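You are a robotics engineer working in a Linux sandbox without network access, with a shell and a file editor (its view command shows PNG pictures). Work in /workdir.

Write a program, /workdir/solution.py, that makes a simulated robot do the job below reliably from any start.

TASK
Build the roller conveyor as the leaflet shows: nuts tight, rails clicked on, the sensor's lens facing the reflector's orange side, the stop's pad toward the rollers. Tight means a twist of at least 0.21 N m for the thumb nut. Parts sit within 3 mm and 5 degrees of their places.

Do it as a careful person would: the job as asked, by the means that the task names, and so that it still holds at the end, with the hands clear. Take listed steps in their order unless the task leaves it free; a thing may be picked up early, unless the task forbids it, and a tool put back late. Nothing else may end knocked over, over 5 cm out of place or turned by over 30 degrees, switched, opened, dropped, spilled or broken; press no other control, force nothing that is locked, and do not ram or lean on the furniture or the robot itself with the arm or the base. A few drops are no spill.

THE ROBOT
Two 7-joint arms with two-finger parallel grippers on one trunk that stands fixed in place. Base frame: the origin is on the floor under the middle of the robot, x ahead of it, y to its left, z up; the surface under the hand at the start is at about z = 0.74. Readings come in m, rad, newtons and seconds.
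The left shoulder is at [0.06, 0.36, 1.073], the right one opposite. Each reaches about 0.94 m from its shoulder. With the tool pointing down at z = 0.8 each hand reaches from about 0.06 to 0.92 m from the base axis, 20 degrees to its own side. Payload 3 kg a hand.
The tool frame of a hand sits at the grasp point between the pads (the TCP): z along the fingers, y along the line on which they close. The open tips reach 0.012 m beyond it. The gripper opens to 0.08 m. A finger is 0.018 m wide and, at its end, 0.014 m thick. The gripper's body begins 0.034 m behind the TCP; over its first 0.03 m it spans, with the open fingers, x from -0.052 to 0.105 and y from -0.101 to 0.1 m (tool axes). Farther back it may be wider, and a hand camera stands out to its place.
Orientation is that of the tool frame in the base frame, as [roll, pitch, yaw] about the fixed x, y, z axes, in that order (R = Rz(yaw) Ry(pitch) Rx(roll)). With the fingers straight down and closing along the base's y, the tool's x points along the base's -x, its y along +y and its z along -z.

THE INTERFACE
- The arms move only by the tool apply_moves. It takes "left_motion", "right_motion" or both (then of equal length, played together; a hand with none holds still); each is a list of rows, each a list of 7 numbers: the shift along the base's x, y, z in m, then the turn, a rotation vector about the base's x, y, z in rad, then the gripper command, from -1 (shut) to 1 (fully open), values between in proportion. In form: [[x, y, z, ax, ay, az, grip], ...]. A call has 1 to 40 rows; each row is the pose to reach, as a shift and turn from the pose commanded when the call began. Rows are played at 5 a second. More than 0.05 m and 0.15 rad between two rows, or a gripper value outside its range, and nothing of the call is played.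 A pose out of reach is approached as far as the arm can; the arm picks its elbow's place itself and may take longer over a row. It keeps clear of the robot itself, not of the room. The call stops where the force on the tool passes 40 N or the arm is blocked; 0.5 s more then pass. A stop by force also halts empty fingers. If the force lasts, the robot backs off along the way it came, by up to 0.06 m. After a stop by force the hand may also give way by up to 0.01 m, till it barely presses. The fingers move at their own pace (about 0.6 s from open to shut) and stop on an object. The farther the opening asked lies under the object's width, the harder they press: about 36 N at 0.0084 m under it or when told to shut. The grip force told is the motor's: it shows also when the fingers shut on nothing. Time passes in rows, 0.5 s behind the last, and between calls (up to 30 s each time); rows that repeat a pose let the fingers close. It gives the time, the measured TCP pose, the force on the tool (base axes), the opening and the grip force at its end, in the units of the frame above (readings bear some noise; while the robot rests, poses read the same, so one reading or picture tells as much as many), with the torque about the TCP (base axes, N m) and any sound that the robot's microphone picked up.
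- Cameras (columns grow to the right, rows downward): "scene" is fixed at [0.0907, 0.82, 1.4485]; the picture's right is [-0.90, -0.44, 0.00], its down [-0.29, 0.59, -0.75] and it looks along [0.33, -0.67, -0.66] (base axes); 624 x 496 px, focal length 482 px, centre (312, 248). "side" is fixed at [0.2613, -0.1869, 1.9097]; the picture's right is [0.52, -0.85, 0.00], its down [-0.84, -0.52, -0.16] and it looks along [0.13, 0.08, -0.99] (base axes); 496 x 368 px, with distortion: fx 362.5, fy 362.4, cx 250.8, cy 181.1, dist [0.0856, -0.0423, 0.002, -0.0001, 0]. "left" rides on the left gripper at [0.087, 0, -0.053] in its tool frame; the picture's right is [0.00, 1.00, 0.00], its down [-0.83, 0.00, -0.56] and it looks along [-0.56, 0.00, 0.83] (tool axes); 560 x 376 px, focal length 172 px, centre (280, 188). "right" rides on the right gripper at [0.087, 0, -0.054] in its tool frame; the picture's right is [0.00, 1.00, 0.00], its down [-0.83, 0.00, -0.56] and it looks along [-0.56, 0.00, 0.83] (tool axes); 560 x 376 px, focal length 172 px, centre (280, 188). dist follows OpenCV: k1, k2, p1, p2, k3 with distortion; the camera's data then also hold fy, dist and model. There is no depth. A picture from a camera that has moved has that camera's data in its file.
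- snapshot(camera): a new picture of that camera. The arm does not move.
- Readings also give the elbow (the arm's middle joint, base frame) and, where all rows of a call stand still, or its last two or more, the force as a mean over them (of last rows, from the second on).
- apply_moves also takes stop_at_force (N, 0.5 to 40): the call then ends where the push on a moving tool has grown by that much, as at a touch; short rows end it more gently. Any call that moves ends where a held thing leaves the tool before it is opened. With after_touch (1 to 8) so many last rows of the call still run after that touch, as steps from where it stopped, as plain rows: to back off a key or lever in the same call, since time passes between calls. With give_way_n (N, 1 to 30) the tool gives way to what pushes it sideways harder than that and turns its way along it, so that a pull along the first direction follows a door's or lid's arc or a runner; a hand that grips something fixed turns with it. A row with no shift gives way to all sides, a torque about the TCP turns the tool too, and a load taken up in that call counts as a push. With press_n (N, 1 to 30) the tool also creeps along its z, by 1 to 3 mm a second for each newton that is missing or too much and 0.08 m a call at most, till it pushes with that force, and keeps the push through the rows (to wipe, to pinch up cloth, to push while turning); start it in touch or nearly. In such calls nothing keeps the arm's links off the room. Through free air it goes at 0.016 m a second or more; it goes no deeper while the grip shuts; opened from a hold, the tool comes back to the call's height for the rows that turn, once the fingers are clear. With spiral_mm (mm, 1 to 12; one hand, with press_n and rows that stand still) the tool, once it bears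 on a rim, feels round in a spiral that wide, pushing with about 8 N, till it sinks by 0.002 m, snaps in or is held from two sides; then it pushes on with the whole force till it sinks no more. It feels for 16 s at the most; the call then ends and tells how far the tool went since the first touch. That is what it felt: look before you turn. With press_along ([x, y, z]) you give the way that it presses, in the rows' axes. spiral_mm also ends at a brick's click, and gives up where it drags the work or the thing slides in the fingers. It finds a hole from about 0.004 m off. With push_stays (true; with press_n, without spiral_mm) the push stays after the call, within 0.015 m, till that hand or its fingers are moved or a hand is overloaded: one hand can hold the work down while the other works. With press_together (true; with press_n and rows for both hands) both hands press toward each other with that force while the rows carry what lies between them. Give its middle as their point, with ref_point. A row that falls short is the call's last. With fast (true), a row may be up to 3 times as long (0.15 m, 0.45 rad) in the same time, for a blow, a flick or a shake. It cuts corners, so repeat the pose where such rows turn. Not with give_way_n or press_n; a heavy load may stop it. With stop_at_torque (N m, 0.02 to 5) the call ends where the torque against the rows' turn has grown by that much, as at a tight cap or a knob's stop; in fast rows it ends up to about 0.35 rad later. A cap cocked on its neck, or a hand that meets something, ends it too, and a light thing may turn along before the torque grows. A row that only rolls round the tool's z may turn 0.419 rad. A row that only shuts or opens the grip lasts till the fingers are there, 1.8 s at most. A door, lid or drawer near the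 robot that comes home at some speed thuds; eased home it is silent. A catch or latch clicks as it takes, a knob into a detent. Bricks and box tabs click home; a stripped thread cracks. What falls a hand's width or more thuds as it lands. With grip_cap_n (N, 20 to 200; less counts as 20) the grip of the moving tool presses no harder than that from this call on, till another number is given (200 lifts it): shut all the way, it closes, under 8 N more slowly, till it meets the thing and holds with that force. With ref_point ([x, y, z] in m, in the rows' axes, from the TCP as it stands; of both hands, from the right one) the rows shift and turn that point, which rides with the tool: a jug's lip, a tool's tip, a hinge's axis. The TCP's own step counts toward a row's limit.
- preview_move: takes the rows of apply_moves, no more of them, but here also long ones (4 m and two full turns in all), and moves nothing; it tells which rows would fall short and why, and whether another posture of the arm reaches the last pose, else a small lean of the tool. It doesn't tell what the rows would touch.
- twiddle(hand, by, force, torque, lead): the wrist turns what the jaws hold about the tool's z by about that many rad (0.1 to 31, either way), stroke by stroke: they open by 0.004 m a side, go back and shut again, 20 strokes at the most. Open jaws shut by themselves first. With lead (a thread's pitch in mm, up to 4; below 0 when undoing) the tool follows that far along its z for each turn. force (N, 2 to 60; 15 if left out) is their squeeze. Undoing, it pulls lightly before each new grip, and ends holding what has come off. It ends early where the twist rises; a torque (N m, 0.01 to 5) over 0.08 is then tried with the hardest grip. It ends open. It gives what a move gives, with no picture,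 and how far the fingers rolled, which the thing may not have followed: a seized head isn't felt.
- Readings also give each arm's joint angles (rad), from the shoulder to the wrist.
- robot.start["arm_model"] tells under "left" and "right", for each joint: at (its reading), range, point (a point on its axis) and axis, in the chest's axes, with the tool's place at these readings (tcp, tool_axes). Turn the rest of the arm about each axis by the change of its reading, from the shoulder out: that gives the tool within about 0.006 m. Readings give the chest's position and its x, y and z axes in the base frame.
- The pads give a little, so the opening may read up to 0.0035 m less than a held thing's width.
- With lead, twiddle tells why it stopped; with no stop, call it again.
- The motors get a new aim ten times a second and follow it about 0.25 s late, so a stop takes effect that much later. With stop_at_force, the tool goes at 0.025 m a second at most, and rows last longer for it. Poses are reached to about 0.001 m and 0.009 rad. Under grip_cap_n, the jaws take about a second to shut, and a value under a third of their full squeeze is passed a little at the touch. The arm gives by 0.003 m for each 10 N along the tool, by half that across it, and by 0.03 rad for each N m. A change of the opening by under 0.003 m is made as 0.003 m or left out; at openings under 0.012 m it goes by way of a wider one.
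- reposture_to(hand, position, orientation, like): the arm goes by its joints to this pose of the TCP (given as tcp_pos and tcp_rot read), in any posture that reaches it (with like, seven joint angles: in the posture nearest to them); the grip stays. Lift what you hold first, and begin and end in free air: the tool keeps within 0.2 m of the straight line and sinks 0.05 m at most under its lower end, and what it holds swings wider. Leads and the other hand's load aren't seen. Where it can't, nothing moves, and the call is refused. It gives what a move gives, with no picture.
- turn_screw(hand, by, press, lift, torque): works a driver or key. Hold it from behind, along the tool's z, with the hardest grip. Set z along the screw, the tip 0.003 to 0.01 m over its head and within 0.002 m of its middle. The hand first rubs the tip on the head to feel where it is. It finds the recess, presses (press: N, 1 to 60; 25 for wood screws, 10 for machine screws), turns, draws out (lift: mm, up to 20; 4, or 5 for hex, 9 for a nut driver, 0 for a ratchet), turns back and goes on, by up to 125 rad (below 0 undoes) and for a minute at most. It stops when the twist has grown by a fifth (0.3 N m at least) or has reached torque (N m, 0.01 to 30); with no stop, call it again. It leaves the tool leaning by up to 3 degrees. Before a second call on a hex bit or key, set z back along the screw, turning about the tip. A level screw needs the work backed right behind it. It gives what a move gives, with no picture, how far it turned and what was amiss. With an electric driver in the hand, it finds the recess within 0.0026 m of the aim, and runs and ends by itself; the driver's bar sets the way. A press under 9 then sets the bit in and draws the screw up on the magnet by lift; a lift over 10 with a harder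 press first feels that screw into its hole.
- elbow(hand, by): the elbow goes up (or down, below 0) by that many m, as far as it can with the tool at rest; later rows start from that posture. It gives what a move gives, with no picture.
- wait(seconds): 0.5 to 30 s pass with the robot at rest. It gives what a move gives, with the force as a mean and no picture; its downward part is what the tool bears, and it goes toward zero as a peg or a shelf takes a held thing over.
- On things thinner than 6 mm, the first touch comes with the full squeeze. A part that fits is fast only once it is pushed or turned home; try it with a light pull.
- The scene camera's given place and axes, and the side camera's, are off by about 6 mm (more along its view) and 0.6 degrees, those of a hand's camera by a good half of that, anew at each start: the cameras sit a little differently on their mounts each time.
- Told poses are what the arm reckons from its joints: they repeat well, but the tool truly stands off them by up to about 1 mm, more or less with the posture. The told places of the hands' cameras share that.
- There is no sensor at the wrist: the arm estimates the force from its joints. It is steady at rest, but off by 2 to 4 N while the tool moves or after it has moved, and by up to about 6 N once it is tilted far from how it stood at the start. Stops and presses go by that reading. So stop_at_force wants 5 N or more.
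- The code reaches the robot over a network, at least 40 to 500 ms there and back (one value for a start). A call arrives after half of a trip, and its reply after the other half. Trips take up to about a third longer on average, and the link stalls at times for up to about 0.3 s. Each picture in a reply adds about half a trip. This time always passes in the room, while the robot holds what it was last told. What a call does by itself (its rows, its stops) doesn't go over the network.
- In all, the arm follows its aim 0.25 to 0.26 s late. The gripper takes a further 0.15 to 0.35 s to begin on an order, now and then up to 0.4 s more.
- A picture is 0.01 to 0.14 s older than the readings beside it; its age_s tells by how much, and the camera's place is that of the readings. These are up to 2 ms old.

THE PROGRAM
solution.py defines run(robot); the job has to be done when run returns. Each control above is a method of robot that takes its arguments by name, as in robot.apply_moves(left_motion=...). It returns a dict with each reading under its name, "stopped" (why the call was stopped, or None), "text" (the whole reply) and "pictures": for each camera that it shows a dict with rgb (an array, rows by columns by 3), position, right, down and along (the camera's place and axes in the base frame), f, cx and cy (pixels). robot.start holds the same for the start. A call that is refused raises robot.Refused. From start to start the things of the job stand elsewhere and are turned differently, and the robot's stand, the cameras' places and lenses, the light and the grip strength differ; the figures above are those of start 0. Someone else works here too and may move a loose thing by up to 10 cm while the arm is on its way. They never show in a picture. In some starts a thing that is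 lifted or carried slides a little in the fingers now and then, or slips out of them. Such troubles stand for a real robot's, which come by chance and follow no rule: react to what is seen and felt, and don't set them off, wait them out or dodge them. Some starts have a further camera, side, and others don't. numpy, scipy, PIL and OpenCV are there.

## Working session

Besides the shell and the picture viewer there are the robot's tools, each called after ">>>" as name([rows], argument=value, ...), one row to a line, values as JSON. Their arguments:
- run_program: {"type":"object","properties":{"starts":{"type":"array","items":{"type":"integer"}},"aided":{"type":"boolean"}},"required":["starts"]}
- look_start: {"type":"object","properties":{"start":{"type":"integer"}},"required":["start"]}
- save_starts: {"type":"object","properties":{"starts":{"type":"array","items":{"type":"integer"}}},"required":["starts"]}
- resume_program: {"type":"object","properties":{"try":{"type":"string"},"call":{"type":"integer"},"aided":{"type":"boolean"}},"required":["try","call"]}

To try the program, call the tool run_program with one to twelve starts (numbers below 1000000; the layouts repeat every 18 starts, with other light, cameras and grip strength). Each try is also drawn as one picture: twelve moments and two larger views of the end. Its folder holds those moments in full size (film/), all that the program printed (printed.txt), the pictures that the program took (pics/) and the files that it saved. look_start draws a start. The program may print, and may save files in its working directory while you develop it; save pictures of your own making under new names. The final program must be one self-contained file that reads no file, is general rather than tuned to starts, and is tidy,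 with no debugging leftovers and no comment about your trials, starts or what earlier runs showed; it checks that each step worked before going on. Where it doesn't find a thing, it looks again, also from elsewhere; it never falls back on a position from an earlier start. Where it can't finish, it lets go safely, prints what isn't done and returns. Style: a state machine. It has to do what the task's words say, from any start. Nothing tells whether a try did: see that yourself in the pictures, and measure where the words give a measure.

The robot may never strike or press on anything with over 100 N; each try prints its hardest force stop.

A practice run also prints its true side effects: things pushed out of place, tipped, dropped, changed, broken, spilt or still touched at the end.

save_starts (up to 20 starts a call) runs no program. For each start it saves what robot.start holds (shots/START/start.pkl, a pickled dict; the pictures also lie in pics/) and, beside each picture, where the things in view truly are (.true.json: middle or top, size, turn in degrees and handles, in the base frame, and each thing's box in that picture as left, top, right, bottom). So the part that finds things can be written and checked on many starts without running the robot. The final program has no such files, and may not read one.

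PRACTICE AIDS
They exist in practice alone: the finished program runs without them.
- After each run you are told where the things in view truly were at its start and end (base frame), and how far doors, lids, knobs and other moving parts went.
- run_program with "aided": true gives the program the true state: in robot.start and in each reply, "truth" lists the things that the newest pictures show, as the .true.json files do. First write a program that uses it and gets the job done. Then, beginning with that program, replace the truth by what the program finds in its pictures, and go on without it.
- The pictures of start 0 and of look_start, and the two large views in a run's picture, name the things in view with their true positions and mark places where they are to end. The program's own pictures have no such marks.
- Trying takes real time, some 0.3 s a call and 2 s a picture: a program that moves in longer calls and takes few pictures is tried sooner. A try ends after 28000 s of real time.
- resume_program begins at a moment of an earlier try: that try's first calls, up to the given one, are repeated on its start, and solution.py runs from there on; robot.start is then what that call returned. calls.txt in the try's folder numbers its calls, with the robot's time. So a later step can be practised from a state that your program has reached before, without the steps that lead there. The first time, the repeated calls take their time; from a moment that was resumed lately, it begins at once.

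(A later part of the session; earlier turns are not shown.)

```bash
cd /workdir; cat src/90_machine.py
```

```text
# ---------------------------------------------------------------- the state machine

# Where the left hand's camera looks from (place, yaw, pitch); the right one's are mirrored.
PLATE_LOOKS = (((-20, 30, 227), 0, 20), ((-20, 50, 207), -90, 30), ((30, 40, 177), -160, 0),
               ((-20, 150, 157), -90, -20), ((-80, -30, 172), 45, 0), ((-130, 40, 157), 0, -20))
TABLE_LOOKS = tuple(((x, y, 237), 0, pitch) for x, pitch, ys in ((50, 20, (120, 295, 470)), (-160, 30, (470, 295, 120)))
                    for y in ys)
CLOSE_LOOKS = ((-50, -75, 175), (-115, 0, 175), (-50, 75, 175))
DRIFT_LEEWAY = (0.7, 0.7, 0.5, 0.1, 0.1, 0.15)
TOUCH, RAIL_PUSH, NUT_TWIST = 11, 32, 0.32
NUT_STROKES, NUT_PINCH = 24, 22.5
MOST_FAILURES = 9


class Builder:
    """Each state is a method that does one step, checks it and returns the next state."""

    def __init__(self, robot):
        readings, self.sounds = dict(robot.start), set()
        self.arms = [Arm(robot, readings, self.sounds, hand) for hand in HANDS]
        self.world = World()
        self.planner = Planner(self.world, self.arms)
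        self.ready, self.snagged, self.false_starts, self.inspections = False, False, 0, 0
        self.views = []
        self.job = self.step = self.held = self.target = self.sought = None

    def run(self):
        state = self.find_plate
        while state:
            try:
                state = state()
            except StepFailed as failure:
                print(f"{state.__name__}: {failure}")
                state = self.recover if state != self.retire else None
        undone = [job.name for job in self.world.jobs if not job.done]
        print("Not done: " + ", ".join(undone) if undone else "The conveyor is built.")

    # ------------------------------------------------------------ helpers

    def use(self, arm):
        """Gives the bench to this arm; the other one goes to its rest."""
        for other in self.arms:
            if other is not arm and norm(gap_between(other.aim, other.resting_pose)) > 30:
                other.travel(other.resting_pose, self.world.obstacles())
        self.planner.busy = arm
        return arm

    def tour(self, arm, looks):
        for eye, yaw, pitch in looks:
            yield self.use(arm).look_from(np.multiply(eye, (1, arm.side, 1)), yaw * arm.side, pitch,
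                                          self.world.obstacles())

    def look_around(self, place):
        """Close views of a place on the bench, by the arm that gets there more easily."""
        place = place * (1, 1, 0)
        arm = self.use(min(self.arms, key=lambda arm: abs(norm((arm.shoulder - place) * (1, 1.5, 0)) - 400)
                           - 150 * (arm is self.planner.busy)))
        return [arm.look_from(place + offset, 0, 5, self.world.obstacles()) for offset in CLOSE_LOOKS]

    def resolve_doubts(self):
        """Looks for each part that is in doubt where it should be, and round about."""
        world, reviewed = self.world, []
        while world.doubts and len(reviewed) < 12:
            part = world.doubts.pop(0)
            if not any(old.kind == part.kind and norm(old.middle - part.middle) < 15 for old in reviewed):
                reviewed.append(part)
                world.review(part, self.look_around(part.middle))
        world.doubts = []

    def may_go_on(self):
        return all(job.failures < MOST_FAILURES for job in self.world.jobs)

    def load(self):
        return [HULLS[self.step.part.kind].moved(self.held)]

    def holds_part(self):
        return self.step.hold.fills(self.step.arm.width)

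    def withdraw(self, arm):
        arm.follow(arm.line(arm.aim, backed_off(arm.aim, HOVER), 14))

    # ------------------------------------------------------------ getting to know the bench

    def find_plate(self):
        for arm in self.arms:
            arm.bench = shift(z=SURFACE - TABLE)
            if self.false_starts:
                arm.go(tool_pose(arm.shoulder + (410 + 45 * self.false_starts, -190 * arm.side, -60)))
        plate = locate_plate([arm.look() for arm in self.arms])
        if plate is None:
            raise StepFailed("the plate is not in view")
        for arm in self.arms:
            arm.bench = arm.bench @ plate
        return self.calibrate

    def calibrate(self):
        """Each arm looks over its half of the table and measures the plate's hole grid in its own reckoning."""
        self.views = []
        for arm in self.arms:
            arm.bench = self.arms[0].bench
            views = list(self.tour(arm, PLATE_LOOKS + TABLE_LOOKS))
            arm.bench, arm.mount = calibration(views, arm.bench)
            self.views += views
        if norm(gap_between(*(arm.bench for arm in self.arms))[:3]) > 8:
            raise StepFailed("the arms do not agree on where the plate is")
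        return self.take_stock

    def take_stock(self):
        world = self.world
        world.leaflet = find_leaflet(self.views) or world.leaflet
        world.find_missing(self.views, TABLE_TOP, LOW_HEIGHTS)
        world.clutter = find_clutter(self.views, world.known().grown(12))
        self.ready = True
        world.doubts.sort(key=lambda part: part.middle[1])
        self.resolve_doubts()
        if any(map(world.missing, STOCK)):
            self.search_table()
        world.clutter = find_clutter(self.views, world.known().grown(12))
        return self.choose

    def search(self):
        self.resolve_doubts()
        return self.search_table if any(map(self.world.missing, STOCK)) else self.choose

    def search_table(self):
        """Goes over the table again, lower and from other places, until nothing is missing."""
        views, chance = [], np.random.default_rng(round(self.arms[0].readings["clock"]))
        for arm in sorted(self.arms, key=lambda arm: arm is not self.planner.busy):
            looks = [(np.add(eye, (*chance.uniform(-40, 40, 2), -40)), yaw, pitch)
                     for eye, yaw, pitch in PLATE_LOOKS[:1] + TABLE_LOOKS]
            views += self.tour(arm, looks)
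            self.world.find_missing(views, TABLE_TOP, ALL_HEIGHTS)
            self.resolve_doubts()
            if not any(map(self.world.missing, STOCK)):
                break
        else:
            self.world.mirages = []
        return self.choose

    def choose(self):
        self.job, self.step = next((job for job in self.world.jobs if not job.done), None), None
        if not self.may_go_on():
            return self.retire
        if any(arm.wound_up for arm in self.arms):
            return self.unwind
        if self.world.doubts:
            return self.search
        if self.job is None:
            return self.inspect
        if not self.job.part and all(part.kind != self.job.kind for part in self.world.loose):
            self.job.failures += 2
            return self.search_table
        self.step = self.planner.next_step(self.job)
        self.job.failures += 0.2
        if self.step.arm is not self.planner.busy:
            self.use(self.step.arm)
            if isinstance(self.step, Move) and not self.planner.first_in_reach([self.step]):
                return self.choose
        if isinstance(self.step, Fastening):
            return self.screw if self.job.kind == "nut" else self.press
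        return self.approach

    # ------------------------------------------------------------ moving one part

    def approach(self):
        """Looks at the part from aside and from just above the grasp."""
        arm, part, obstacles = self.step.arm, self.step.part, self.world.obstacles()
        hover = backed_off(self.step.pick, HOVER)
        yaw = yaw_of(hover @ DOWN)
        eyes = apply(flat(*part.middle[:2], part.boxes.highest(), yaw), [(-110, -50, 125), (-110, 50, 125)])
        views = [arm.look_from(min(eyes, key=lambda eye: abs(norm(eye - arm.shoulder) - 500)), yaw / DEG, 5, obstacles)]
        arm.opening = self.step.opening
        arm.travel(hover, obstacles)
        seen = self.world.sighting(part, views + [arm.look()], 0.5)
        faint = 0.85 * PLAUSIBLE if part.kind == "steel roller" else max(PLAUSIBLE, 0.8 * part.merit)
        if seen.merit < faint and (part.kind == "frame" or not seen.convincing):
            self.sought = part
            self.world.mirages.append(part)
            raise StepFailed(f"the {part.kind} is not where it was")
        moved = norm(seen.boxes.corners() - part.boxes.corners()).max()
        part.pose, part.merit = seen.pose, seen.merit
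        if moved > 7:
            return self.choose
        return self.grasp if isinstance(self.step, Move) else self.nudge

    def grasp(self):
        move, tool = self.step, self.step.pick
        arm, part = move.arm, move.part
        self.sought = part
        arm.go(backed_off(tool, np.clip(part.boxes.highest() + TIP + 6 - tool[2, 3], 24, HOVER)))
        if arm.feel(tool, TOUCH) > 2.5:
            raise StepFailed(f"the fingers met something at the {part.kind}")
        arm.grip(0)
        if not self.holds_part():
            arm.grip(move.opening)
            self.world.mirages.append(part)
            raise StepFailed(f"the fingers did not close on the {part.kind}")
        self.planner.vacated[part.kind] += [part.middle] * (move.job is None)
        self.world.forget(part)
        # The jaws square the part up between them; along the pads it stays where it was.
        slide = place_of(inv(arm.pose) @ tool) * (1, 0, 1)
        self.held, self.snagged = shift(*slide) @ inv(move.hold.tool), False
        return self.carry

    def carry(self):
        arm = self.use(self.step.arm)
        arm.travel(raised(self.step.goal @ inv(self.held), 30), self.world.obstacles(), self.load())
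        return self.align

    def align(self):
        """Sees how the part sits in the fingers and how the hand stands to the plate."""
        arm, kind = self.step.arm, self.step.part.kind
        view = arm.look()
        if not self.holds_part():
            raise StepFailed(f"the {kind} has slipped")
        before = self.load()[0].corners()
        if not self.step.hold.rough:
            self.held = examine_held(kind, self.held, view, 1.15 if self.snagged else 3)
        slid = norm(self.load()[0].corners() - before).max()
        hiding = Boxes.join([self.world.known()[1:], self.load()[0].moved(view.tool)])
        plate = fit([PLATE], np.eye(4), [view], hiding, DRIFT_LEEWAY, (1.5, 1)) if self.step.snug else np.eye(4)
        self.target = plate @ self.step.goal @ inv(self.held)
        return self.carry if slid > 8 else self.hand_over if self.step.aloft else self.set_down

    def hand_over(self):
        """The other hand takes the part crosswise, and so turns it by a quarter."""
        giver, obstacles = self.step.arm, self.world.obstacles()
        part = Part(self.step.part.kind, giver.pose @ self.held)
        move = self.planner.take_over(part, giver, self.job)
        if move is None:
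            raise StepFailed(f"no way found to take over the {part.kind}")
        taker = move.arm
        taker.opening = move.opening + 10
        taker.travel(backed_off(move.pick, 150), obstacles)
        taker.go(backed_off(move.pick, 30))
        if taker.feel(move.pick, TOUCH) < 4:
            taker.grip(0)
        if not move.hold.fills(taker.width):
            taker.grip(move.opening + 10)
            taker.go(backed_off(move.pick, 150))
            raise StepFailed(f"the other hand did not get the {part.kind}")
        self.step, self.held = move, inv(move.hold.tool)
        giver.grip(giver.width + 24)
        giver.go(backed_off(giver.aim, 150))
        return self.carry

    def set_down(self):
        """Lowers the part until it rests; if it is held up on a rim, feels round for the way in, or aims anew."""
        arm, kind, snug = self.step.arm, self.step.part.kind, self.step.snug
        hanging = snug and kind in ROLLERS
        slack = 2.5 if hanging else 3.7
        arm.go(raised(self.target, 20))
        for beyond in (0,) if hanging else (4, 8, 12):
            short = arm.feel(raised(self.target, -beyond), TOUCH, 3) - beyond
            if short + beyond > 1.2:
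                break
        if snug and slack < short < 19 and self.holds_part():
            arm.bear_down([arm.aim] * 3, spiral_mm=4)
        if not self.holds_part():
            raise StepFailed(f"the {kind} has slipped")
        miss = place_of(arm.pose) - place_of(self.target)
        if snug and (miss[2] > slack or norm(miss[:2]) > 6):
            if self.snagged:
                raise StepFailed(f"the {kind} does not go into its place")
            self.snagged = True
            return self.carry
        if hanging and miss[2] < -2:
            arm.go(raised(arm.aim, -miss[2]))
        return self.release

    def release(self):
        move = self.step
        move.arm.grip(move.release)
        self.held, self.sought = None, Part(move.part.kind, move.goal)
        if move.job:
            move.job.fast = False
            self.sought.pose = raised(move.job.seat, move.job.drop * (move.job.kind == "nut"))
        self.withdraw(move.arm)
        return self.check

    def check(self):
        move = self.step
        seen = self.world.sighting(self.sought, [move.arm.look()], 0.4)
        if seen.convincing and (move.job is None or move.job.takes(seen)):
            self.world.add(seen)
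        else:
            self.world.doubts.append(self.sought)
        self.sought, self.world.daring = None, 0
        return self.choose

    def nudge(self):
        """Slides a part that cannot be grasped into the open; where it has got to is seen afterwards."""
        _, arm, part, tool, way, on_top, _ = self.step
        self.planner.nudges[tuple(np.sign(way))] += 1
        self.sought = part
        touched = arm.feel(raised(tool, -8 * on_top), TOUCH, 3) > 1
        if touched != on_top:
            raise StepFailed(f"the fingertips did not come down as planned at the {part.kind}")
        if on_top:
            arm.bear_down(arm.line(arm.aim, shift(*way) @ arm.aim, 6))
        else:
            arm.feel(shift(*way) @ tool, TOUCH)
        part.pose = shift(*(place_of(arm.pose) - place_of(tool))[:2]) @ part.pose
        return self.back_away

    # ------------------------------------------------------------ making parts fast

    def stroke(self, count):
        """Turns the nut on with light pinches that slip once it is down."""
        _, arm, tool, _ = self.step
        sweep = [swivelled(tool, angle) for angle in np.linspace(STROKE, -STROKE, 5)]
        poses = sweep + sweep[-1:] + sweep[::-1] + sweep[:1]
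        openings = [NUT_PINCH] * 6 + [STROKE_OPENING] * 6
        for _ in range(0, count, 3):
            if arm.play(poses * 3, openings * 3, fast=True):
                arm.grip(STROKE_OPENING)
                break

    def screw(self):
        _, arm, tool, job = self.step
        arm.opening = STROKE_OPENING
        arm.travel(raised(swivelled(tool, STROKE), HOVER), self.world.obstacles())
        self.sought = job.part
        if arm.feel(swivelled(tool, STROKE), TOUCH) > 2.5:
            raise StepFailed("the fingers met something at the nut")
        self.stroke(round(NUT_STROKES * np.clip((job.part.pose[2, 3] - NUT_TIGHT + 1) / job.drop, 0, 1)))
        tight = 0
        for _ in range(10):
            arm.go(swivelled(tool, 20 * DEG))
            reply = arm.call("twiddle", hand=arm.hand, by=0.7, lead=1, force=60, torque=NUT_TWIST)
            arm.told_aim = arm.told_pose
            tight = tight + 1 if "torque asked" in str(reply["stopped"]) else 0
            if tight == 2:
                job.fast, job.part.pose, self.sought = True, job.seat, None
                self.withdraw(arm)
                return self.choose
            if not tight:
                arm.go(swivelled(tool, STROKE))
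                self.stroke(3)
        raise StepFailed(f"the {job.name} does not come tight")

    def press(self):
        _, arm, tool, job = self.step
        arm.opening = 0
        arm.travel(raised(tool, 25), self.world.obstacles())
        arm.go(raised(tool, 4))
        arm.feel(raised(tool, -18), RAIL_PUSH, 1.2)
        self.withdraw(arm)
        job.fast = any("snap" in sound or "click" in sound for sound in self.sounds)
        self.sounds.clear()
        if not job.fast:
            self.sought = job.part
            raise StepFailed(f"the {job.name} did not click")
        return self.choose

    # ------------------------------------------------------------ the end, and mishaps

    def inspect(self):
        """Looks over the rails, which lock the rest in, and the posts; one that is out of place is fitted again."""
        self.inspections += 1
        views = [view for y in (-110, 110) for view in self.look_around(np.array([0, y, 0]))]
        for job in self.world.jobs:
            if job.kind in ("rail", *POSTS) and self.inspections < 3:
                seen = self.world.sighting(job.part, views, 0.4)
                if seen.merit < PLAUSIBLE or not job.takes(seen):
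                    self.world.doubts.append(job.part)
        self.resolve_doubts()
        return self.retire if all(job.done for job in self.world.jobs) else self.choose

    def recover(self):
        if not self.ready:
            self.false_starts += 1
            return self.find_plate if self.false_starts < 4 else None
        (self.job or self.world.jobs[-1]).failures += 1
        if self.held is None:
            self.planner.setbacks += [(self.step.arm, self.step.pick)] if self.step else []
        elif self.holds_part():
            self.planner.setbacks.append((self.step.arm, self.step.put))
            return self.put_back if self.step.job or self.step.aloft else self.put_down
        else:
            self.sought = Part(self.step.part.kind, self.step.arm.pose @ self.held)
        self.step = self.held = None
        return self.back_away if self.sought and self.may_go_on() else self.choose

    def unwind(self):
        arm = max(self.arms, key=lambda arm: (arm.wound_up, arm is self.planner.busy))
        self.use(arm).unwind(self.world.obstacles())
        if arm.wound_up:
            raise StepFailed(f"the {arm.hand} arm does not unwind")
        return self.choose

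    def put_back(self):
        """Takes a part that cannot be fitted back to the table."""
        job, refuge = self.step.job, self.planner.refuge(self.step)
        self.world.doubts += [Part(job.kind, job.seat)] if job else []
        self.step = refuge or self.step
        return self.carry if refuge else self.put_down

    def put_down(self):
        """Lowers the held part onto whatever is under it."""
        arm, held, self.held = self.step.arm, self.held, None
        self.sought = Part(self.step.part.kind, arm.aim @ held)
        arm.feel(raised(arm.aim, TABLE - self.sought.boxes.lowest()), TOUCH)
        self.sought.pose = arm.pose @ held
        return self.back_away

    def back_away(self):
        arm = self.planner.busy
        if arm.opening < arm.width - 1:
            arm.grip(min(arm.width + 8, FULL_OPENING))
        arm.feel(backed_off(arm.aim, 25), 2 * TOUCH)
        self.world.doubts.append(self.sought)
        self.sought = None
        return self.search

    def retire(self):
        self.use(None)


def run(robot):
    Builder(robot).run()
```

```bash
cd /workdir; cat src/70_arm.py
```

```text
# ---------------------------------------------------------------- the arms

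UPPER_ARM, FOREARM, FOREARM_KINK = 326.6, 392.8, 0.21
WRIST_BACK, WRIST_END, WRIST_ASIDE = 207.0, 290.0, 88.0
SPAN_LIMITS, SPAN_EASY = (220.0, 713.0), (250.0, 690.0)
TWIST_LIMIT, TWIST_EASY = 2.7, 2.3
BEND_LIMIT, BEND_EASY = -0.6, -0.15
SHOULDER_TURN, ELBOW_SWING = 1.9, 140.0
TRAVEL_GAP = 15.0
WRIST = Block(58, 58, 58).boxes
HEADROOM = Block(*zip(*TABLE_TOP), (0, 74)).boxes
COLUMN = Block(85, 95, (-340, 80)).boxes


class Arm:
    """One arm with its hand and camera. All poses are those of the tool, in the bench frame."""

    def __init__(self, robot, readings, sounds, hand):
        self.robot, self.readings, self.sounds, self.hand = robot, readings, sounds, hand
        self.side = 1 if hand == "left" else -1
        self.bench, self.mount = shift(z=SURFACE - TABLE), np.eye(4)
        self.told_shoulder = 1000 * np.add(readings["chest position"], readings["arm_model"][hand]["point"][0])
        self.told_aim, self.opening = self.told_pose, FULL_OPENING

    @property
    def told_pose(self):
        pose = shift(*np.multiply(self.readings[self.hand + "_tcp_pos"], 1000))
        pose[:3, :3] = Rotation.from_euler("xyz", self.readings[self.hand + "_tcp_rot"]).as_matrix()
        return pose

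    @property
    def pose(self):
        return inv(self.bench) @ self.told_pose

    @property
    def aim(self):
        return inv(self.bench) @ self.told_aim

    @property
    def shoulder(self):
        return (self.told_shoulder - self.bench[:3, 3]) @ self.bench[:3, :3]

    @property
    def width(self):
        return 1000 * self.readings[self.hand + "_grip_width"]

    @property
    def resting_pose(self):
        return tool_pose(self.shoulder + (290, 140 * self.side, -25))

    @property
    def wound_up(self):
        """Whether the shoulder has turned so far, or the elbow hangs so far aside, that a joint may reach its end."""
        elbow = 1000 * np.array(self.readings[self.hand + "_elbow"]) - self.told_shoulder
        aside = elbow @ unit(np.cross(self.wrist(self.pose) - self.shoulder, EZ))
        return abs(aside) > ELBOW_SWING or abs(self.readings[self.hand + "_joint angles"][0]) > SHOULDER_TURN

    def wrist(self, pose):
        behind = pose[:3, 3] - WRIST_BACK * pose[:3, 2]
        inward = self.shoulder - behind
        return behind + WRIST_ASIDE * unit(inward - inward @ pose[:3, 2] * pose[:3, 2])

    def span(self, pose):
        return norm(self.wrist(pose) - self.shoulder)

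    def middle_yaw(self, pose):
        """The yaw at which the last joint would stand in the middle of its range."""
        out = pose[:3, 3] - WRIST_BACK * pose[:3, 2] - self.shoulder
        return np.arctan2(out[1], out[0]) - self.side * np.pi / 4

    def twist(self, pose):
        return wrap(yaw_of(pose @ DOWN) - self.middle_yaw(pose))

    def bend(self, pose):
        """How far the hand is bent down from the line of the forearm; to bend far up, the wrist would have to flip."""
        behind = pose[:3, 3] - WRIST_BACK * pose[:3, 2] - self.shoulder
        out = math.hypot(behind[0], behind[1])
        lean = math.atan2(behind[:2] @ pose[:2, 2], -pose[2, 2] * out)
        out, up = out - WRIST_ASIDE * math.cos(lean), behind[2] - WRIST_ASIDE * math.sin(lean)
        cosine = (FOREARM ** 2 + out ** 2 + up ** 2 - UPPER_ARM ** 2) / (2 * FOREARM * math.hypot(out, up))
        return math.atan2(out, -up) - math.acos(min(cosine, 1)) - FOREARM_KINK - lean

    def strain(self, pose):
        """0 for a pose that the arm takes with ease, more near its limits, infinite beyond them."""
        span, twist, bend = self.span(pose), abs(self.twist(pose)), self.bend(pose)
        across = (self.shoulder[1] - pose[1, 3]) * self.side - 0.5 * (pose[0, 3] - self.shoulder[0])
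        before_trunk = pose[0, 3] - WRIST_END * pose[0, 2] - self.shoulder[0]
        jointed = SPAN_LIMITS[0] < span < SPAN_LIMITS[1] and twist < TWIST_LIMIT and bend > BEND_LIMIT
        if not jointed or across > 400 or before_trunk < 58:
            return np.inf
        return (max(0, SPAN_EASY[0] - span, span - SPAN_EASY[1]) / 20 + max(0, twist - TWIST_EASY) * 2
                + max(0, BEND_EASY - bend) * 7 + max(0, across - 250) / 150 + max(0, 90 - before_trunk) / 15)

    def boxes(self, pose):
        return Boxes.join([HAND.moved(pose), WRIST.moved(shift(*self.wrist(pose)))])

    def within_reach(self, pose):
        for _ in range(40):
            span = self.span(pose)
            excess = span - np.clip(span, SPAN_LIMITS[0] + 5, SPAN_LIMITS[1])
            if abs(excess) < 0.5:
                break
            pose = shift(*-excess * unit((self.wrist(pose) - self.shoulder) * (1, 1, 0))) @ pose
        return pose

    def line(self, start, goal, step=44.0, swing=0.125):
        """Poses on the straight way to the goal; the hand turns the way round that its last joint allows."""
        def coordinates(pose):
            yaw = self.middle_yaw(pose) + self.twist(pose)
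            return np.r_[pose[:3, 3], turn_of(pose @ DOWN @ turn(-yaw * EZ))[:2], yaw]
        first, last = coordinates(start), coordinates(goal)
        count = int(np.ceil(max(1, norm((last - first)[:3]) / step, norm((last - first)[3:]) / swing)))
        return [shift(*at[:3]) @ turn((at[3], at[4], 0)) @ turn(at[5] * EZ) @ DOWN
                for at in np.linspace(first, last, count + 1)[1:]]

    def row(self, pose, opening):
        gap = gap_between(self.told_aim, self.bench @ pose)
        return [float(value) for value in (*gap[:3] / 1000, *gap[3:], 2 * opening / FULL_OPENING - 1)]

    def call(self, control, **arguments):
        try:
            reply = getattr(self.robot, control)(**arguments)
        except self.robot.Refused as refusal:
            raise StepFailed(f"{control} was refused: {refusal}") from refusal
        self.readings.update(reply)
        self.sounds.add(str(reply.get("heard")))
        return reply

    def reaches(self, poses):
        """Whether the robot says that the arm can go through these poses in turn."""
        way = [pose for start, goal in zip([self.aim] + poses, poses) for pose in self.line(start, goal, 250, 1.0)]
        rows = np.array([self.row(self.within_reach(pose), self.opening) for pose in way[:40]])
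        for before, after in zip(rows[:, 3:6], rows[1:, 3:6]):
            after -= 2 * np.pi * unit(after) * (norm(after - before) > np.pi)
        return "fall short" not in self.call("preview_move", **{self.hand + "_motion": rows.tolist()})["text"]

    def play(self, poses, openings=None, **options):
        """Goes through the poses; returns why the robot stopped short, or None."""
        steps = list(zip(poses, openings or itertools.repeat(self.opening)))
        while steps:
            rows = list(itertools.takewhile(lambda row: norm(row[3:6]) < 2.9, itertools.starmap(self.row, steps[:40])))
            stopped = self.call("apply_moves", **{self.hand + "_motion": rows}, **options)["stopped"]
            (pose, self.opening), steps = steps[len(rows) - 1], steps[len(rows):]
            self.told_aim = self.told_pose if stopped else self.bench @ pose
            if stopped:
                return stopped
        return None

    def follow(self, poses):
        """Goes through poses in free air and makes sure that the tool arrives."""
        for _ in range(3):
            if stopped := self.play(poses + poses[-1:]):
                raise StepFailed(f"the {self.hand} arm was stopped: {stopped}")
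            miss = gap_between(self.told_aim, self.told_pose)
            arrived = norm(miss[:3]) < 2 and norm(miss[3:]) < 0.02
            self.told_aim = nudged(self.told_aim, miss * (0.3 if arrived else 1))
            if arrived:
                return
            poses = self.line(self.aim, poses[-1], 20)
        raise StepFailed(f"the {self.hand} arm falls short")

    def go(self, goal, step=30.0):
        self.follow(self.line(self.aim, goal, step))

    def feel(self, goal, force, step=4.0):
        """Goes slowly toward the goal until something resists; returns how much of the way is left."""
        way = unit(place_of(goal) - place_of(self.aim))
        stopped = self.play(self.line(self.aim, goal, step), stop_at_force=force)
        left = (place_of(goal) - place_of(self.pose)) @ way
        if stopped:
            self.told_aim = self.bench @ shift(*-left * way) @ goal
        return left

    def bear_down(self, poses, **options):
        """Goes through the poses while it presses down lightly."""
        self.play(poses, press_n=10, press_along=[0, 0, -1], **options)
        self.told_aim = shift(*place_of(self.told_pose) - place_of(self.told_aim)) @ self.told_aim

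    def at_height(self, pose, height):
        return self.within_reach(raised(pose, height - pose[2, 3]))

    def lift_needed(self, pose, tips, obstacles):
        """How far above this pose the hand keeps clear of the obstacles."""
        lift = 0.0
        while pose[2, 3] + lift < 420:
            over = self.at_height(pose, pose[2, 3] + lift)
            lack = TRAVEL_GAP - Boxes.join([self.boxes(over), tips.moved(over)]).clearance(obstacles, TRAVEL_GAP)
            if lack <= 0:
                return lift
            lift += max(lack, 5)
        raise StepFailed("there is no free way")

    def travel(self, goal, obstacles, load=()):
        """Goes up, across and down to the goal; with a load (boxes) gently, and no higher than need be."""
        far = not load and norm((place_of(goal) - place_of(self.aim))[:2]) > 120
        obstacles = Boxes.join([obstacles, COLUMN.moved(shift(*self.shoulder))] + [HEADROOM] * bool(far))
        tips = Boxes.join([fingers(round(max(self.opening, self.width))), *load])
        step = 24.0 if load else 44.0
        way = [self.aim] + self.line(self.aim, goal, step)
        lifts = ndimage.maximum_filter1d([self.lift_needed(pose, tips, obstacles) for pose in way], 3)
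        heights = lifts + [pose[2, 3] for pose in way]
        heights = np.minimum(np.maximum.accumulate(heights), np.maximum.accumulate(heights[::-1])[::-1])
        way = list(map(self.at_height, way, heights))
        across = [pose for ends in zip(way, way[1:]) for pose in self.line(*ends, step + 2, 0.135)]
        rise = self.line(self.aim, way[0], step / 2) + way[:1] if lifts[0] else []
        fall = way[-1:] + self.line(way[-1], goal, step / 1.5) if lifts[-1] else []
        self.follow(rise + across + fall)

    def unwind(self, obstacles):
        """Goes toward its rest as far as it can, and from there by its joints into its first posture."""
        with contextlib.suppress(StepFailed):
            self.play(self.line(self.aim, self.at_height(self.aim, self.resting_pose[2, 3])))
            self.travel(self.resting_pose, obstacles)
        rest = self.bench @ self.resting_pose
        self.call("reposture_to", hand=self.hand, position=(place_of(rest) / 1000).tolist(),
                  orientation=Rotation.from_matrix(rest[:3, :3]).as_euler("xyz").tolist(),
                  like=list(self.readings["arm_model"][self.hand]["at"]))
        self.told_aim = rest

    def grip(self, opening):
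        self.play([self.aim], [opening])

    def view_of(self, picture):
        return View(picture, self.told_pose, self.width, self.bench, self.mount)

    def look(self):
        return self.view_of(self.call("snapshot", camera=self.hand)["pictures"][self.hand])

    def look_from(self, eye, yaw, pitch, obstacles):
        """Takes a picture from as near this place of the camera as reach and obstacles allow."""
        avoided = Boxes.join([obstacles, HEADROOM])
        for _ in range(30):
            pose = tool_pose(eye, yaw * DEG, pitch * DEG) @ shift(*-CAMERA_PLACE)
            excess = np.sign(self.span(pose) - np.clip(self.span(pose), *SPAN_EASY))
            hindered = Boxes.join([self.boxes(pose), fingers(FULL_OPENING).moved(pose)]).clearance(avoided, 30) < 22
            overwound = np.sign(self.twist(pose)) * (abs(self.twist(pose)) > TWIST_EASY)
            if not (excess or hindered or overwound):
                break
            eye = eye - 8 * excess * unit((eye - self.shoulder) * (1, 1, 0)) + hindered * np.array([-10, 0, 10])
            yaw, pitch = yaw - 10 * overwound, pitch - 4 * excess * np.cos(yaw * DEG)
        self.opening = FULL_OPENING
        self.travel(pose, obstacles)
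        return self.look()
```

```bash
cd /workdir; cat src/80_plan.py
```

```text
# ---------------------------------------------------------------- choosing how to take a part and where to put it

HOVER = 40.0
STROKE, STROKE_OPENING = 47 * DEG, 35
DETOUR = 3.5
ALOFT = 140.0
# How far the jaws may be off square on a part in a tight spot: about the tool's x and z, in degrees.
SKEWS = ({kind: [(0, yaw) for yaw in (-55, -40, -20, 20, 40, 55)] for kind in ROLLERS}
         | {kind: [(0, yaw) for yaw in (-62, -45, -23, 23, 45, 62, 90)] + [*itertools.product((-22, 22), (-40, 0, 40))]
            for kind in (*POSTS, "nut")} | {"rail": [(-20, 0), (20, 0), (0, -30), (0, 30)], "frame": []})

Fastening = collections.namedtuple("Fastening", "cost arm pick job")
Nudge = collections.namedtuple("Nudge", "cost arm part pick way on_top opening", defaults=[0])


class Grasp(collections.namedtuple("Grasp", "tool width cost rough", defaults=[False])):
    """The tool's pose on a part. A rough grasp holds it in no exact pose, just to get it out of a tight spot."""

    def fills(self, width):
        """Whether fingers that have closed to this width hold the part."""
        return (8 if self.rough else self.width - 3.5) < width < self.width + 2.5


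class Move(collections.namedtuple("Move", "cost arm part grasp spin opening goal release job")):
    """One arm takes a part, turned by spin, with the grasp of that number to a goal; job is None for a move aside."""

    @property
    def hold(self):
        return grasps_of(self.part.kind)[self.grasp]

    @property
    def pick(self):
        return self.part.pose @ self.spin @ self.hold.tool

    @property
    def put(self):
        return self.goal @ self.hold.tool

    @property
    def snug(self):
        """Whether the part has to go into or onto something that fits it closely."""
        return self.job is not None or in_holder(self.goal)

    @property
    def aloft(self):
        """Whether the part is held out for the other hand."""
        return self.goal[2, 3] == ALOFT


def in_holder(pose):
    return (*pose[:2, 3],) in HOLDER_SOCKETS


def grasps_at(anchor, yaw, width, pitches, stand_offs, cost=0.0, frame=np.eye(4)):
    """Grasps from above that close across the anchor; stand_offs: the cost of each distance of the TCP from it."""
    return [Grasp(frame @ tool_pose(anchor, yaw + flip, pitch * DEG) @ shift(z=-stand_off), width, cost + extra)
            for flip in (0, np.pi) for pitch in {*pitches, *np.negative(pitches)}
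            for stand_off, extra in stand_offs.items()]


def skewed(kind, grasps, skews):
    """Rough grasps that stand off square to the given ones, as wide as what then lies between the fingers."""
    corners = HULLS[kind].corners().reshape(-1, 3)
    points = np.mgrid[tuple(map(slice, corners.min(0) + 0.5, corners.max(0), (2, 2, 2)))].reshape(3, -1).T
    points, found = points[HULLS[kind].hold(points)], []
    for grasp, (roll, yaw) in itertools.product(grasps, skews):
        tool = grasp.tool @ turn(yaw * DEG * EZ) @ turn(roll * DEG * EX)
        x, y, z = apply(inv(tool), points).T
        width = 2 + 2 * abs(y[(abs(x) < 11) & (z < TIP + 2)]).max(initial=0)
        found += [Grasp(tool, width, grasp.cost + 2 + np.hypot(roll, yaw) * DEG, True)] * bool(10 < width < 76)
    return found


@functools.cache
def grasps_of(kind):
    if kind == "frame":
        stand_offs, flange_up = {-12: 0, -2: 0.4, 7: 1.4}, shift(z=FLANGE / 2) @ QUARTER_TURNS[1]
        sets = [grasps_at((x, 0, 44), 0, 4, (0, 10, 20), stand_offs, abs(x) / 25) for x in (-35, 0, 35)]
        sets += [grasps_at((x, 0, 49), 0, FLANGE, (0, 10, 20), stand_offs, 1.5, flange_up) for x in (-45, 45)]
    elif kind == "rail":
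        sets = [grasps_at((x, 0, 0), 0, width, (0, 10, 20), {5.5: 0, 8: 0.5, 12: 1.2, 16: 2.5}, abs(x) / 35, side_up)
                for side_up, width in zip(QUARTER_TURNS, (12, 19, 12, 19)) for x in range(-90, 91, 30)]
    elif kind == "nut":
        sets = [grasps_at((0, 0, 3), 0, 27, (0, 8, 16, 26), {5: 0, 9: 0.6, 12.5: 2}),
                grasps_at((0, 0, 3), 0, 27, range(36, 121, 12), {4: 0, 8: 0.6}),
                grasps_at((0, 0, -2), 0, 27, (128, 134, 140, 152, 166, 180), {4: 0, 8.5: 0.6})]
    elif kind in ROLLERS:
        sets = [grasps_at((x, 0, 0), 0, 20, (0, 14, 28, 40), {5: 0, 7: 0.4, 10: 1.1, 12.5: 2.5}, abs(x) / 25)
                for x in (-27, -14, 0, 14, 27)]
        sets.append(grasps_at((0, 0, 0), np.pi / 2, 76, (0,), {17.6: 2.5}))
    else:
        head = boxes_of(SOLIDS[kind][:1] + SOLIDS[kind][2:]).corners().reshape(-1, 3)
        middle, size = (head.min(0) + head.max(0)) / 2, np.ptp(head, axis=0)
        pitches = range(0, 151, 15)
        sets = [grasps_at(middle * (0, 1, 1), 0, size[1], pitches, {2: 0, 9: 0.3, 13: 0.8, 19: 2}),
                grasps_at(middle * (0, 1, 1) + 8 * EZ, 0, size[1], (45, 60, 75, 90), {2: 0.5, 7: 0.8}),
                grasps_at(middle, np.pi / 2, size[0], pitches, {2: 0, 9: 0.3, 17: 1, 23: 2}, 0.7)]
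    pad, handle = Block(2, 2, (0, 7 if kind in POSTS else 9.5)).boxes, HULLS[kind][:1 if kind in POSTS else None]
    grasps = [grasp for grasp in sum(sets, []) if handle.clearance(pad.moved(grasp.tool)) < 0]
    stem = [grasp for z in (18, 35) for yaw in (0, np.pi / 2) if kind in POSTS
            for grasp in grasps_at((0, 0, z), yaw, 12, range(60, 151, 15), {3: 0, 8: 0.5})]
    grasps += skewed(kind, stem, [(0, 0)]) + skewed(kind, grasps + stem, SKEWS[kind])
    return [grasp for grasp in grasps if HAND.moved(grasp.tool).clearance(HULLS[kind]) > 4]


@functools.cache
def spins_of(kind):
    """Turns that leave a part looking the same."""
    if kind in ROLLERS:
        return [turn(angle * DEG * EX) for angle in (0, -10, 10, -20, 20, -30, 30, -42, 42)]
    return [turn(angle * DEG * EZ) for angle in range(0, 180, 15)] if kind == "nut" else [np.eye(4)]


def resting_attitudes(part):
    """The ways in which a part may be put on the table; a post that has fallen is not stood on its stem again."""
    if part.tumbled and part.kind == "nut":
        tilt = tilt_of(part.pose) / DEG
        return [turn(angle * DEG * EY) for angle in (0, 18, 53, 90, 106, 180) if tilt - 80 < angle < 1.45 * tilt]
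    if part.tumbled and part.kind in (*POSTS, "rail"):
        return TUMBLES.get(part.kind, POST_ATTITUDES[2:])
    return [np.eye(4)]


def backed_off(tool, by):
    """The tool drawn away from a grasp: as straight up as its pads allow."""
    return shift(*by * unit(EZ - tool[2, 1] * tool[:3, 1])) @ tool


def leaning(tool):
    """The cost of how far the tool leans."""
    lean = math.degrees(math.acos(max(-1, min(1, -tool[2, 2]))))
    return (lean / 28) ** 2 if lean < 62 else np.inf


def room_for(arm, tool, width, obstacles, margins):
    """The cost of the arm's strain and of how near the hand comes to things, and the best opening among the margins."""
    poses, best = (tool, backed_off(tool, 20)), (np.inf, None)
    strain = max(arm.strain(tool), arm.strain(backed_off(tool, HOVER)))
    body = Boxes.join(map(arm.boxes, poses)).clearance(obstacles, 12) if np.isfinite(strain) else 0
    for margin, extra in margins.items() if body > 3 else ():
        opening, cost = int(min(FULL_OPENING, max(12, width + margin))), strain + extra + (12 - body) ** 2 / 35
        if cost < best[0] and (gap := Boxes.join(map(fingers(opening).moved, poses)).clearance(obstacles, 4)) > 0.5:
            best = min(best, (cost + (4 - gap) ** 2 / 5, opening))
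    return best


def near(boxes, place, reach=330):
    return boxes[(abs(boxes.middles - place) < boxes.spans + reach).all(1)]


def lifts_freely(part, obstacles):
    """Whether the part can rise without taking anything along; it may slide up a wall, but not up a post."""
    tops = obstacles.middles[:, 2] + obstacles.spans[:, 2]
    beside, tall = obstacles[tops > part.body.lowest()], obstacles[tops > WALL_HEIGHT + 2]
    least = min(0, part.boxes.clearance(beside)) - 0.7
    rising = [part.boxes.moved(shift(z=z)) for z in range(8, 90, 10)]
    return Boxes.join(rising).clearance(beside, 3) > least and Boxes.join(rising[2:]).clearance(tall, 3) > 1.5


def ways_out(part, obstacles):
    """Level shifts by which the part slides away from what stands round it, each with its worth."""
    walls = obstacles[obstacles.middles[:, 2] + obstacles.spans[:, 2] > part.boxes.lowest() + 4]
    least, present = min(0, part.boxes.clearance(walls)) - 2, part.body.clearance(walls, 30)
    for angle in np.arange(0, 360, 15) * DEG:
        ways = [(length * np.array([np.cos(angle), np.sin(angle), 0])).round() for length in range(12, 200, 12)]
        free = itertools.takewhile(lambda way: part.boxes.moved(shift(*way)).clearance(walls) > least, ways)
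        gains = [(part.body.moved(shift(*way)).clearance(walls, 30) - present, way) for way in free]
        if found := [(gain - norm(way) / 20, way) for gain, way in gains if gain > 6]:
            yield max(found, key=lambda pair: pair[0])


def suits_hand_over(move, giver):
    """At a hand-over each hand comes from its own side, and they stand back to back, the cameras out of the way."""
    if giver is None:
        return not move.aloft or move.put[1, 2] * move.arm.side < -0.7 and inv(move.hold.tool)[0, 3] < -25
    beside = inv(giver.pose) @ move.pick
    return move.arm is not giver and move.pick[1, 2] * move.arm.side < 0 and beside[0, 0] < -0.99 and beside[0, 3] < -70


class Planner:
    def __init__(self, world, arms):
        self.world, self.arms = world, arms
        self.busy = None
        self.setbacks, self.nudges, self.vacated = [], collections.Counter(), collections.defaultdict(list)

    def wariness(self, arm, tool):
        """The cost of a pose that is much like some in which this arm has had a setback."""
        alike = [other is arm and (abs(pose - tool) < (0.3, 0.3, 0.3, 28)).all() for other, pose in self.setbacks]
        return 2 * sum(alike) ** 3

    def effort(self, arm, tool):
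        """The cost of going there: for the time that it takes, and for setbacks."""
        return 0.5 * (arm is not self.busy) + 0.05 * abs(arm.twist(tool) - arm.twist(arm.aim)) + self.wariness(arm, tool)

    @functools.lru_cache(maxsize=4)
    def picks(self, part, obstacles, rough):
        """The ways to take the part, easiest first: (cost, arm, grasp, spin, a function that tells the room for it)."""
        def room(arm, tool, width):
            return functools.cache(lambda: room_for(arm, tool, width, here, {14: 0, 9: 0.4, 5: 1.3}))

        here, picks = near(obstacles, part.middle), []
        arms = [arm for arm in self.arms if norm((arm.shoulder - part.middle)[:2]) < 930 and lifts_freely(part, here)]
        for arm, (number, grasp) in itertools.product(arms, enumerate(grasps_of(part.kind))):
            for spin in spins_of(part.kind)[::3 if grasp.rough else 1] if rough or not grasp.rough else ():
                tool = part.pose @ spin @ grasp.tool
                picks.append((grasp.cost + leaning(tool), arm, number, spin, room(arm, tool, grasp.width)))
        return sorted(picks, key=lambda pick: pick[0])

    def moves(self, part, goal, obstacles, job=None, slack=0.0, rough=False):
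        """The best ways to take the part to the goal in one go, cheapest first."""
        there, grasps = near(obstacles, place_of(goal)), grasps_of(part.kind)
        flips = (0, np.pi) if part.kind in LYING else (0,)
        goals = [goal @ turn(flip * EZ) @ spin for flip in flips for spin in spins_of(part.kind)]

        @functools.cache
        def placings(arm, number):
            found = []
            for cost, k in sorted((leaning(pose @ grasps[number].tool), k) for k, pose in enumerate(goals)):
                if cost < min([total + 0.2 for total, _, _ in found], default=np.inf):
                    put = goals[k] @ grasps[number].tool
                    tight, release = room_for(arm, put, grasps[number].width, there, {12: 0, 8: 0.05, 4: 0.1})
                    found += [(cost + tight + self.wariness(arm, put), goals[k], release)] * bool(release)
            if not found:
                hopeless.add((arm, number))
            return found

        moves, hopeless, bound = [], set(), 20.0
        for cost, arm, number, spin, room in self.picks(part, obstacles, rough):
            if cost > bound:
                break
            tight, opening = (np.inf, None) if (arm, number) in hopeless else room()
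            for more, pose, release in placings(arm, number) if cost + tight < bound else ():
                pick, put = part.pose @ spin @ grasps[number].tool, pose @ grasps[number].tool
                more += tight + self.effort(arm, pick) + 0.05 * abs(arm.twist(pick) - arm.twist(put))
                moves.append(Move(cost + more, arm, part, number, spin, opening, pose, release, job))
                bound = min(bound, cost + more + slack)
        return sorted(moves, key=lambda move: move.cost)

    def first_in_reach(self, moves):
        refused = []
        for move in moves[:4] + moves[4::max(1, len(moves) // 12)]:
            poses = [backed_off(tool, by) for tool in (move.pick, move.put) for by in (80, 0, 80)]
            if move.arm is not self.busy or move.arm.reaches(poses):
                return move
            refused.append((move.arm, move.pick))
        self.setbacks += refused[:1]
        return None

    def obstacles_at(self, job):
        """What will stand on the bench when the job's turn comes, loose parts left aside."""
        earlier = self.world.jobs[:self.world.jobs.index(job)]
        return Boxes.join([self.world.obstacles(*self.world.loose)]
                          + [Part(other.kind, other.seat).boxes for other in earlier if other.part is None])

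    def later_cost(self, part):
        """What it will cost to fit the part from where it lies, once its turn has come."""
        job = next((job for job in self.world.jobs if job.kind == part.kind and job.part is None), None)
        if job is None:
            return 0.0
        obstacles = self.obstacles_at(job)
        if moves := self.moves(part, raised(job.seat, job.drop), obstacles):
            return moves[0].cost
        if not part.tumbled:
            return 20.0
        tilt = tilt_of(part.pose)
        righted = nudged(part.pose, np.r_[0, 0, 0, min(tilt, 72 * DEG) * unit(np.cross(part.pose[:3, 2], EZ))])
        righted = raised(righted, TABLE - Part(part.kind, righted).boxes.lowest())
        goals = self.holder_poses(part) if part.kind in POSTS else [righted] * (part.kind == "nut")
        return 12 * tilt + min([16] + [move.cost for goal in goals for move in self.moves(part, goal, obstacles)])

    def holder_poses(self, post):
        """Poses for the post in the holder's first free socket."""
        others = Boxes.join(part.boxes for part in self.world.parts if part.kind != post.kind)
        free = (place for place in HOLDER_SOCKETS if Block(30, 30, (0, 90)).boxes.moved(shift(*place)).clearance(others) > 0)
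        return [flat(*place, SHELF, k * np.pi / 2) for place in itertools.islice(free, 1) for k in range(4)]

    def table_poses(self, part):
        """Poses for the part on free places of the table, the handiest first."""
        table = Overhead([], TABLE_TOP, TABLE, 5.0)
        things = Boxes.join([self.world.known(part), self.world.clutter, CONVEYOR.grown(25)])
        room = 5 * ndimage.distance_transform_edt(np.pad(table.outside(things, 300), 1))[1:-1, 1:-1]
        spots = table.grid[::3, ::3].reshape(-1, 3) * (1, 1, 0)
        costs = norm(spots - part.middle) + norm(spots) + 4 * abs(spots[:, 0] - np.clip(spots[:, 0], -140, 120))
        reach = np.min([norm((spots - arm.shoulder)[:, :2]) for arm in self.arms], 0)
        costs += 6 * abs(reach - np.clip(reach, 380, 560 if part.tumbled else 700))
        tall = part.kind not in LYING
        shunned = self.vacated[part.kind] + [place_of(job.seat) for job in self.world.jobs if tall]
        shunned += [other.middle for other in self.world.loose if other is not part and (tall or other.kind not in LYING)]
        costs += 10 * sum(np.maximum(150 - norm((spots - place)[:, :2]), 0) for place in shunned)
        found = []
        for attitude, yaw in itertools.product(resting_attitudes(part), range(4 if tall or part.tumbled else 2)):
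            attitude = turn(yaw * np.pi / 2 * EZ) @ attitude
            corners = HULLS[part.kind].moved(attitude).corners().reshape(-1, 3)
            middle = np.r_[(corners.min(0) + corners.max(0))[:2] / 2, corners[:, 2].min() - TABLE]
            least = ndimage.minimum_filter(room, np.int32(np.ptp(corners[:, :2], axis=0) / 5) + 1)[::3, ::3].ravel()
            totals = np.where(least > 24, costs + 8 * np.maximum((90 if part.tumbled else 45) - least, 0), np.inf)
            for _ in range(2 if part.tumbled else 3):
                best = totals.argmin()
                if np.isfinite(totals[best]):
                    found.append((-totals[best], shift(*spots[best] - middle) @ attitude))
                totals[norm(spots - spots[best]) < 120] = np.inf
        return strongest(found, 32)

    def offering_poses(self):
        """Poses in the air between the arms, in which one hand holds a long part and the other can take it crosswise."""
        x, y, _ = np.mean([arm.shoulder for arm in self.arms], 0)
        return [flat(x + 410, y, ALOFT, yaw) @ turn(np.pi / 4 * EX) @ roll for yaw in (0, np.pi) for roll in QUARTER_TURNS]

    def aside(self, part, obstacles, giver=None):
        """The move to a free place from where the part can be fitted later, or None; giver: an arm that holds it."""
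        options, poses = [], self.table_poses(part)
        if part.tumbled and part.kind in POSTS:
            poses = self.holder_poses(part) + poses
        elif part.tumbled and part.kind in ("rail", "frame") and not giver:
            poses = self.offering_poses() + poses
        for rank, pose in enumerate(poses):
            moves = self.moves(part, pose, obstacles, slack=6 if giver or pose[2, 3] == ALOFT else 0.5,
                               rough=self.world.daring > 0 and not in_holder(pose))
            if moves := [move for move in moves if suits_hand_over(move, giver)]:
                later = self.later_cost(Part(part.kind, pose)) + 0.1 * rank
                options += [(-move.cost - later, move) for move in moves[:3]]
            if any(rank + 4 + 2 * worth >= 0 for worth, _ in options):
                break
        return self.first_in_reach(strongest(options, len(options)))

    def refuge(self, move):
        """The move with its goal changed to a free place, or else to where the part lay; or None."""
        obstacles = self.world.obstacles()
        for pose in self.table_poses(move.part):
            tool = pose @ move.spin @ move.hold.tool
            tight, release = room_for(move.arm, tool, move.hold.width, obstacles, {12: 0})
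            if tight + leaning(tool) < 6:
                return move._replace(goal=pose @ move.spin, release=release, job=None)
        back = move._replace(goal=move.part.pose @ move.spin, release=move.opening, job=None)
        return back if back.goal[2, 3] < ALOFT else None

    def nudge(self, part):
        """How shut fingertips can push a lying part into the open, or else draw it there by its top; or None."""
        others, everything = (near(self.world.obstacles(*but), part.middle) for but in ([part], []))
        top, best = np.r_[part.middle[:2], part.boxes.tops(part.middle[None] + 100 * EZ)], None
        for worth, way in ways_out(part, others) if part.tumbled or part.kind not in POSTS else ():
            ahead = unit(way)
            rear = part.middle + (part.boxes.entries(part.middle - 200 * ahead, ahead[None]).min() - 200) * ahead
            touches = [(rear - gap * ahead - 2 * EZ, False) for gap in (14, 26)]
            touches += [(top + off * ahead, True) for off in (0, 6)]
            for arm, (tip, on_top), yaw, pitch in itertools.product(self.arms, touches, range(0, 360, 45), (0, -20, 20)):
                tool = tool_pose(tip + abs(pitch) / 7 * EZ, yaw * DEG, pitch * DEG) @ shift(z=-TIP)
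                cost = 4 * on_top + leaning(tool) - worth / 5 + self.effort(arm, tool) + self.nudges[tuple(np.sign(way))]
                for share in (0, 1, 0.67, 0.33):
                    if cost < (best.cost if best else np.inf):
                        moved = shift(*share * way) @ tool
                        cost += room_for(arm, moved, 0, others if share or on_top else everything, {0: 0})[0] / 3
                if cost < (best.cost if best else np.inf):
                    best = Nudge(cost, arm, part, tool, way, on_top)
        return best

    def take_over(self, part, giver, job):
        """The move by which the other arm takes a part from the giver and fits it, or else sets it aside; or None."""
        obstacles = self.world.obstacles()
        due = job.kind == part.kind and job.part is None and not self.in_the_way(job)
        moves = self.moves(part, job.seat, obstacles, job, slack=6) if due else []
        return next((move for move in moves if suits_hand_over(move, giver)), None) or self.aside(part, obstacles, giver)

    def fitting(self, job, parts, obstacles_for):
        """The move that fits the handiest of the parts; or None."""
        goal = raised(job.seat, job.drop)
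        moves = [move for part in parts for move in self.moves(part, goal, obstacles_for(part), job, slack=1.0)]
        return self.first_in_reach(sorted(moves, key=lambda move: move.cost))

    def fastening(self, job, obstacles):
        """The handiest pose of a hand in the middle of its strokes on a nut, or with its tips on a rail; or None."""
        if job.kind == "nut":
            height, yaws, sweep = 13.5, (0, 180), np.linspace(-STROKE, STROKE, 9)
        else:
            height, yaws, sweep = HULLS["rail"].highest() + TIP, (0, 90, 180, 270), (0,)
        options = []
        for arm, yaw, pitch in itertools.product(self.arms, yaws, (0, -4, 4, -8, 8)):
            tool = tool_pose(place_of(job.seat) + height * EZ, yaw * DEG, pitch * DEG)
            poses = [swivelled(tool, angle) for angle in sweep]
            if Boxes.join(map(arm.boxes, poses)).clearance(obstacles) > 4:
                cost = max(map(arm.strain, poses)) + abs(pitch) / 3 + self.effort(arm, tool)
                options += [Fastening(cost, arm, tool, job)] * bool(np.isfinite(cost))
        return min(options, key=lambda option: option.cost, default=None)

    def unblocked(self, plan, places, spared=(), fitted=()):
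        """What plan(ignored parts) gives, unless loose or these fitted parts hinder: then the move of one of them."""
        best = plan(())
        if best and best.cost < DETOUR or len(spared) > 3:
            return best
        distances = {part: min(norm((part.boxes.middles - place)[:, :2]).min() for place in places)
                     for part in [*self.world.loose, *fitted] if part not in spared}
        neighbours = sorted((part for part in distances if distances[part] < 170),
                            key=lambda part: (part.kind not in POSTS, distances[part]))
        groups = [[part] for part in neighbours] + [neighbours[:count + 1] for count in range(1, len(neighbours))]
        if not neighbours or not (free := plan(neighbours)) or best and free.cost + DETOUR > best.cost:
            return best
        for group in groups:
            free = plan(group)
            if free and (not best or free.cost + DETOUR * len(group) < best.cost):
                if (move := self.cleared(group[-1], spared)) or len(group) > 1:
                    return move or best
        return best

    def cleared(self, part, spared=()):
        """The move that sets the part aside, or first one that is in its way; or None."""
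        fitted = [job.part for job in self.world.jobs if job.part and job.kind in (*ROLLERS, "rail")]
        buried = part.middle[2] < 30 and part.boxes.clearance(CHANNEL) < 0 and all(it.kind != "rail" for it in fitted)
        return self.unblocked(lambda ignored: self.aside(part, self.world.obstacles(part, *ignored)),
                              [part.middle], (*spared, part), fitted if buried else ())

    def in_the_way(self, job):
        """The loose parts that lie where the job's part goes, or between the frames."""
        space = CONVEYOR if job.kind == "frame" else Boxes.join([CHANNEL, Part(job.kind, job.seat).boxes])
        return [part for part in self.world.loose if part.boxes.clearance(space) < 4]

    def shut_in(self, job):
        """The loose parts that would be hard to get at once the job's part stands beside them."""
        beside = (part for part in self.world.loose if 4 <= part.boxes.clearance(CONVEYOR, 120) < 120)
        return (part for part in beside if job.kind == "frame" and not part.tumbled and self.later_cost(part) > 9)

    def steps_with(self, job, parts):
        """Steps that fit one of the parts, an easy one first; then those that set one aside. Some may be None."""
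        suited = [part for part in parts if part.kind == job.kind]
        best = self.fitting(job, suited, self.world.obstacles)
        yield best if best and best.cost < DETOUR + 1 else None
        for part in [best.part] if best else suited:
            yield self.unblocked(
                lambda ignored: self.fitting(job, [part], lambda own: self.world.obstacles(own, *ignored)),
                [part.middle, place_of(job.seat)], (part,))
        yield from map(self.cleared, parts)
        yield from (self.nudge(part) for part in parts if part.convincing and self.world.daring)

    def next_step(self, job):
        """The move or the fastening that brings the job forward."""
        world, blockers = self.world, self.in_the_way(job)
        parts = sorted((part for part in world.loose if part.kind == job.kind), key=lambda part: norm(part.middle))
        if job.part:
            step = self.unblocked(lambda ignored: self.fastening(job, world.obstacles(*ignored)), [place_of(job.seat)])
        else:
            choices = itertools.chain(([part] for part in itertools.chain(blockers, self.shut_in(job))),
                                      [parts] * (not blockers or world.daring == MOST_DARING))
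            step = next((step for choice in choices for step in self.steps_with(job, choice) if step), None)
        if step is None:
            world.grow_bolder(blockers or parts)
            raise StepFailed(f"no way found for the {job.name}")
        return step
```

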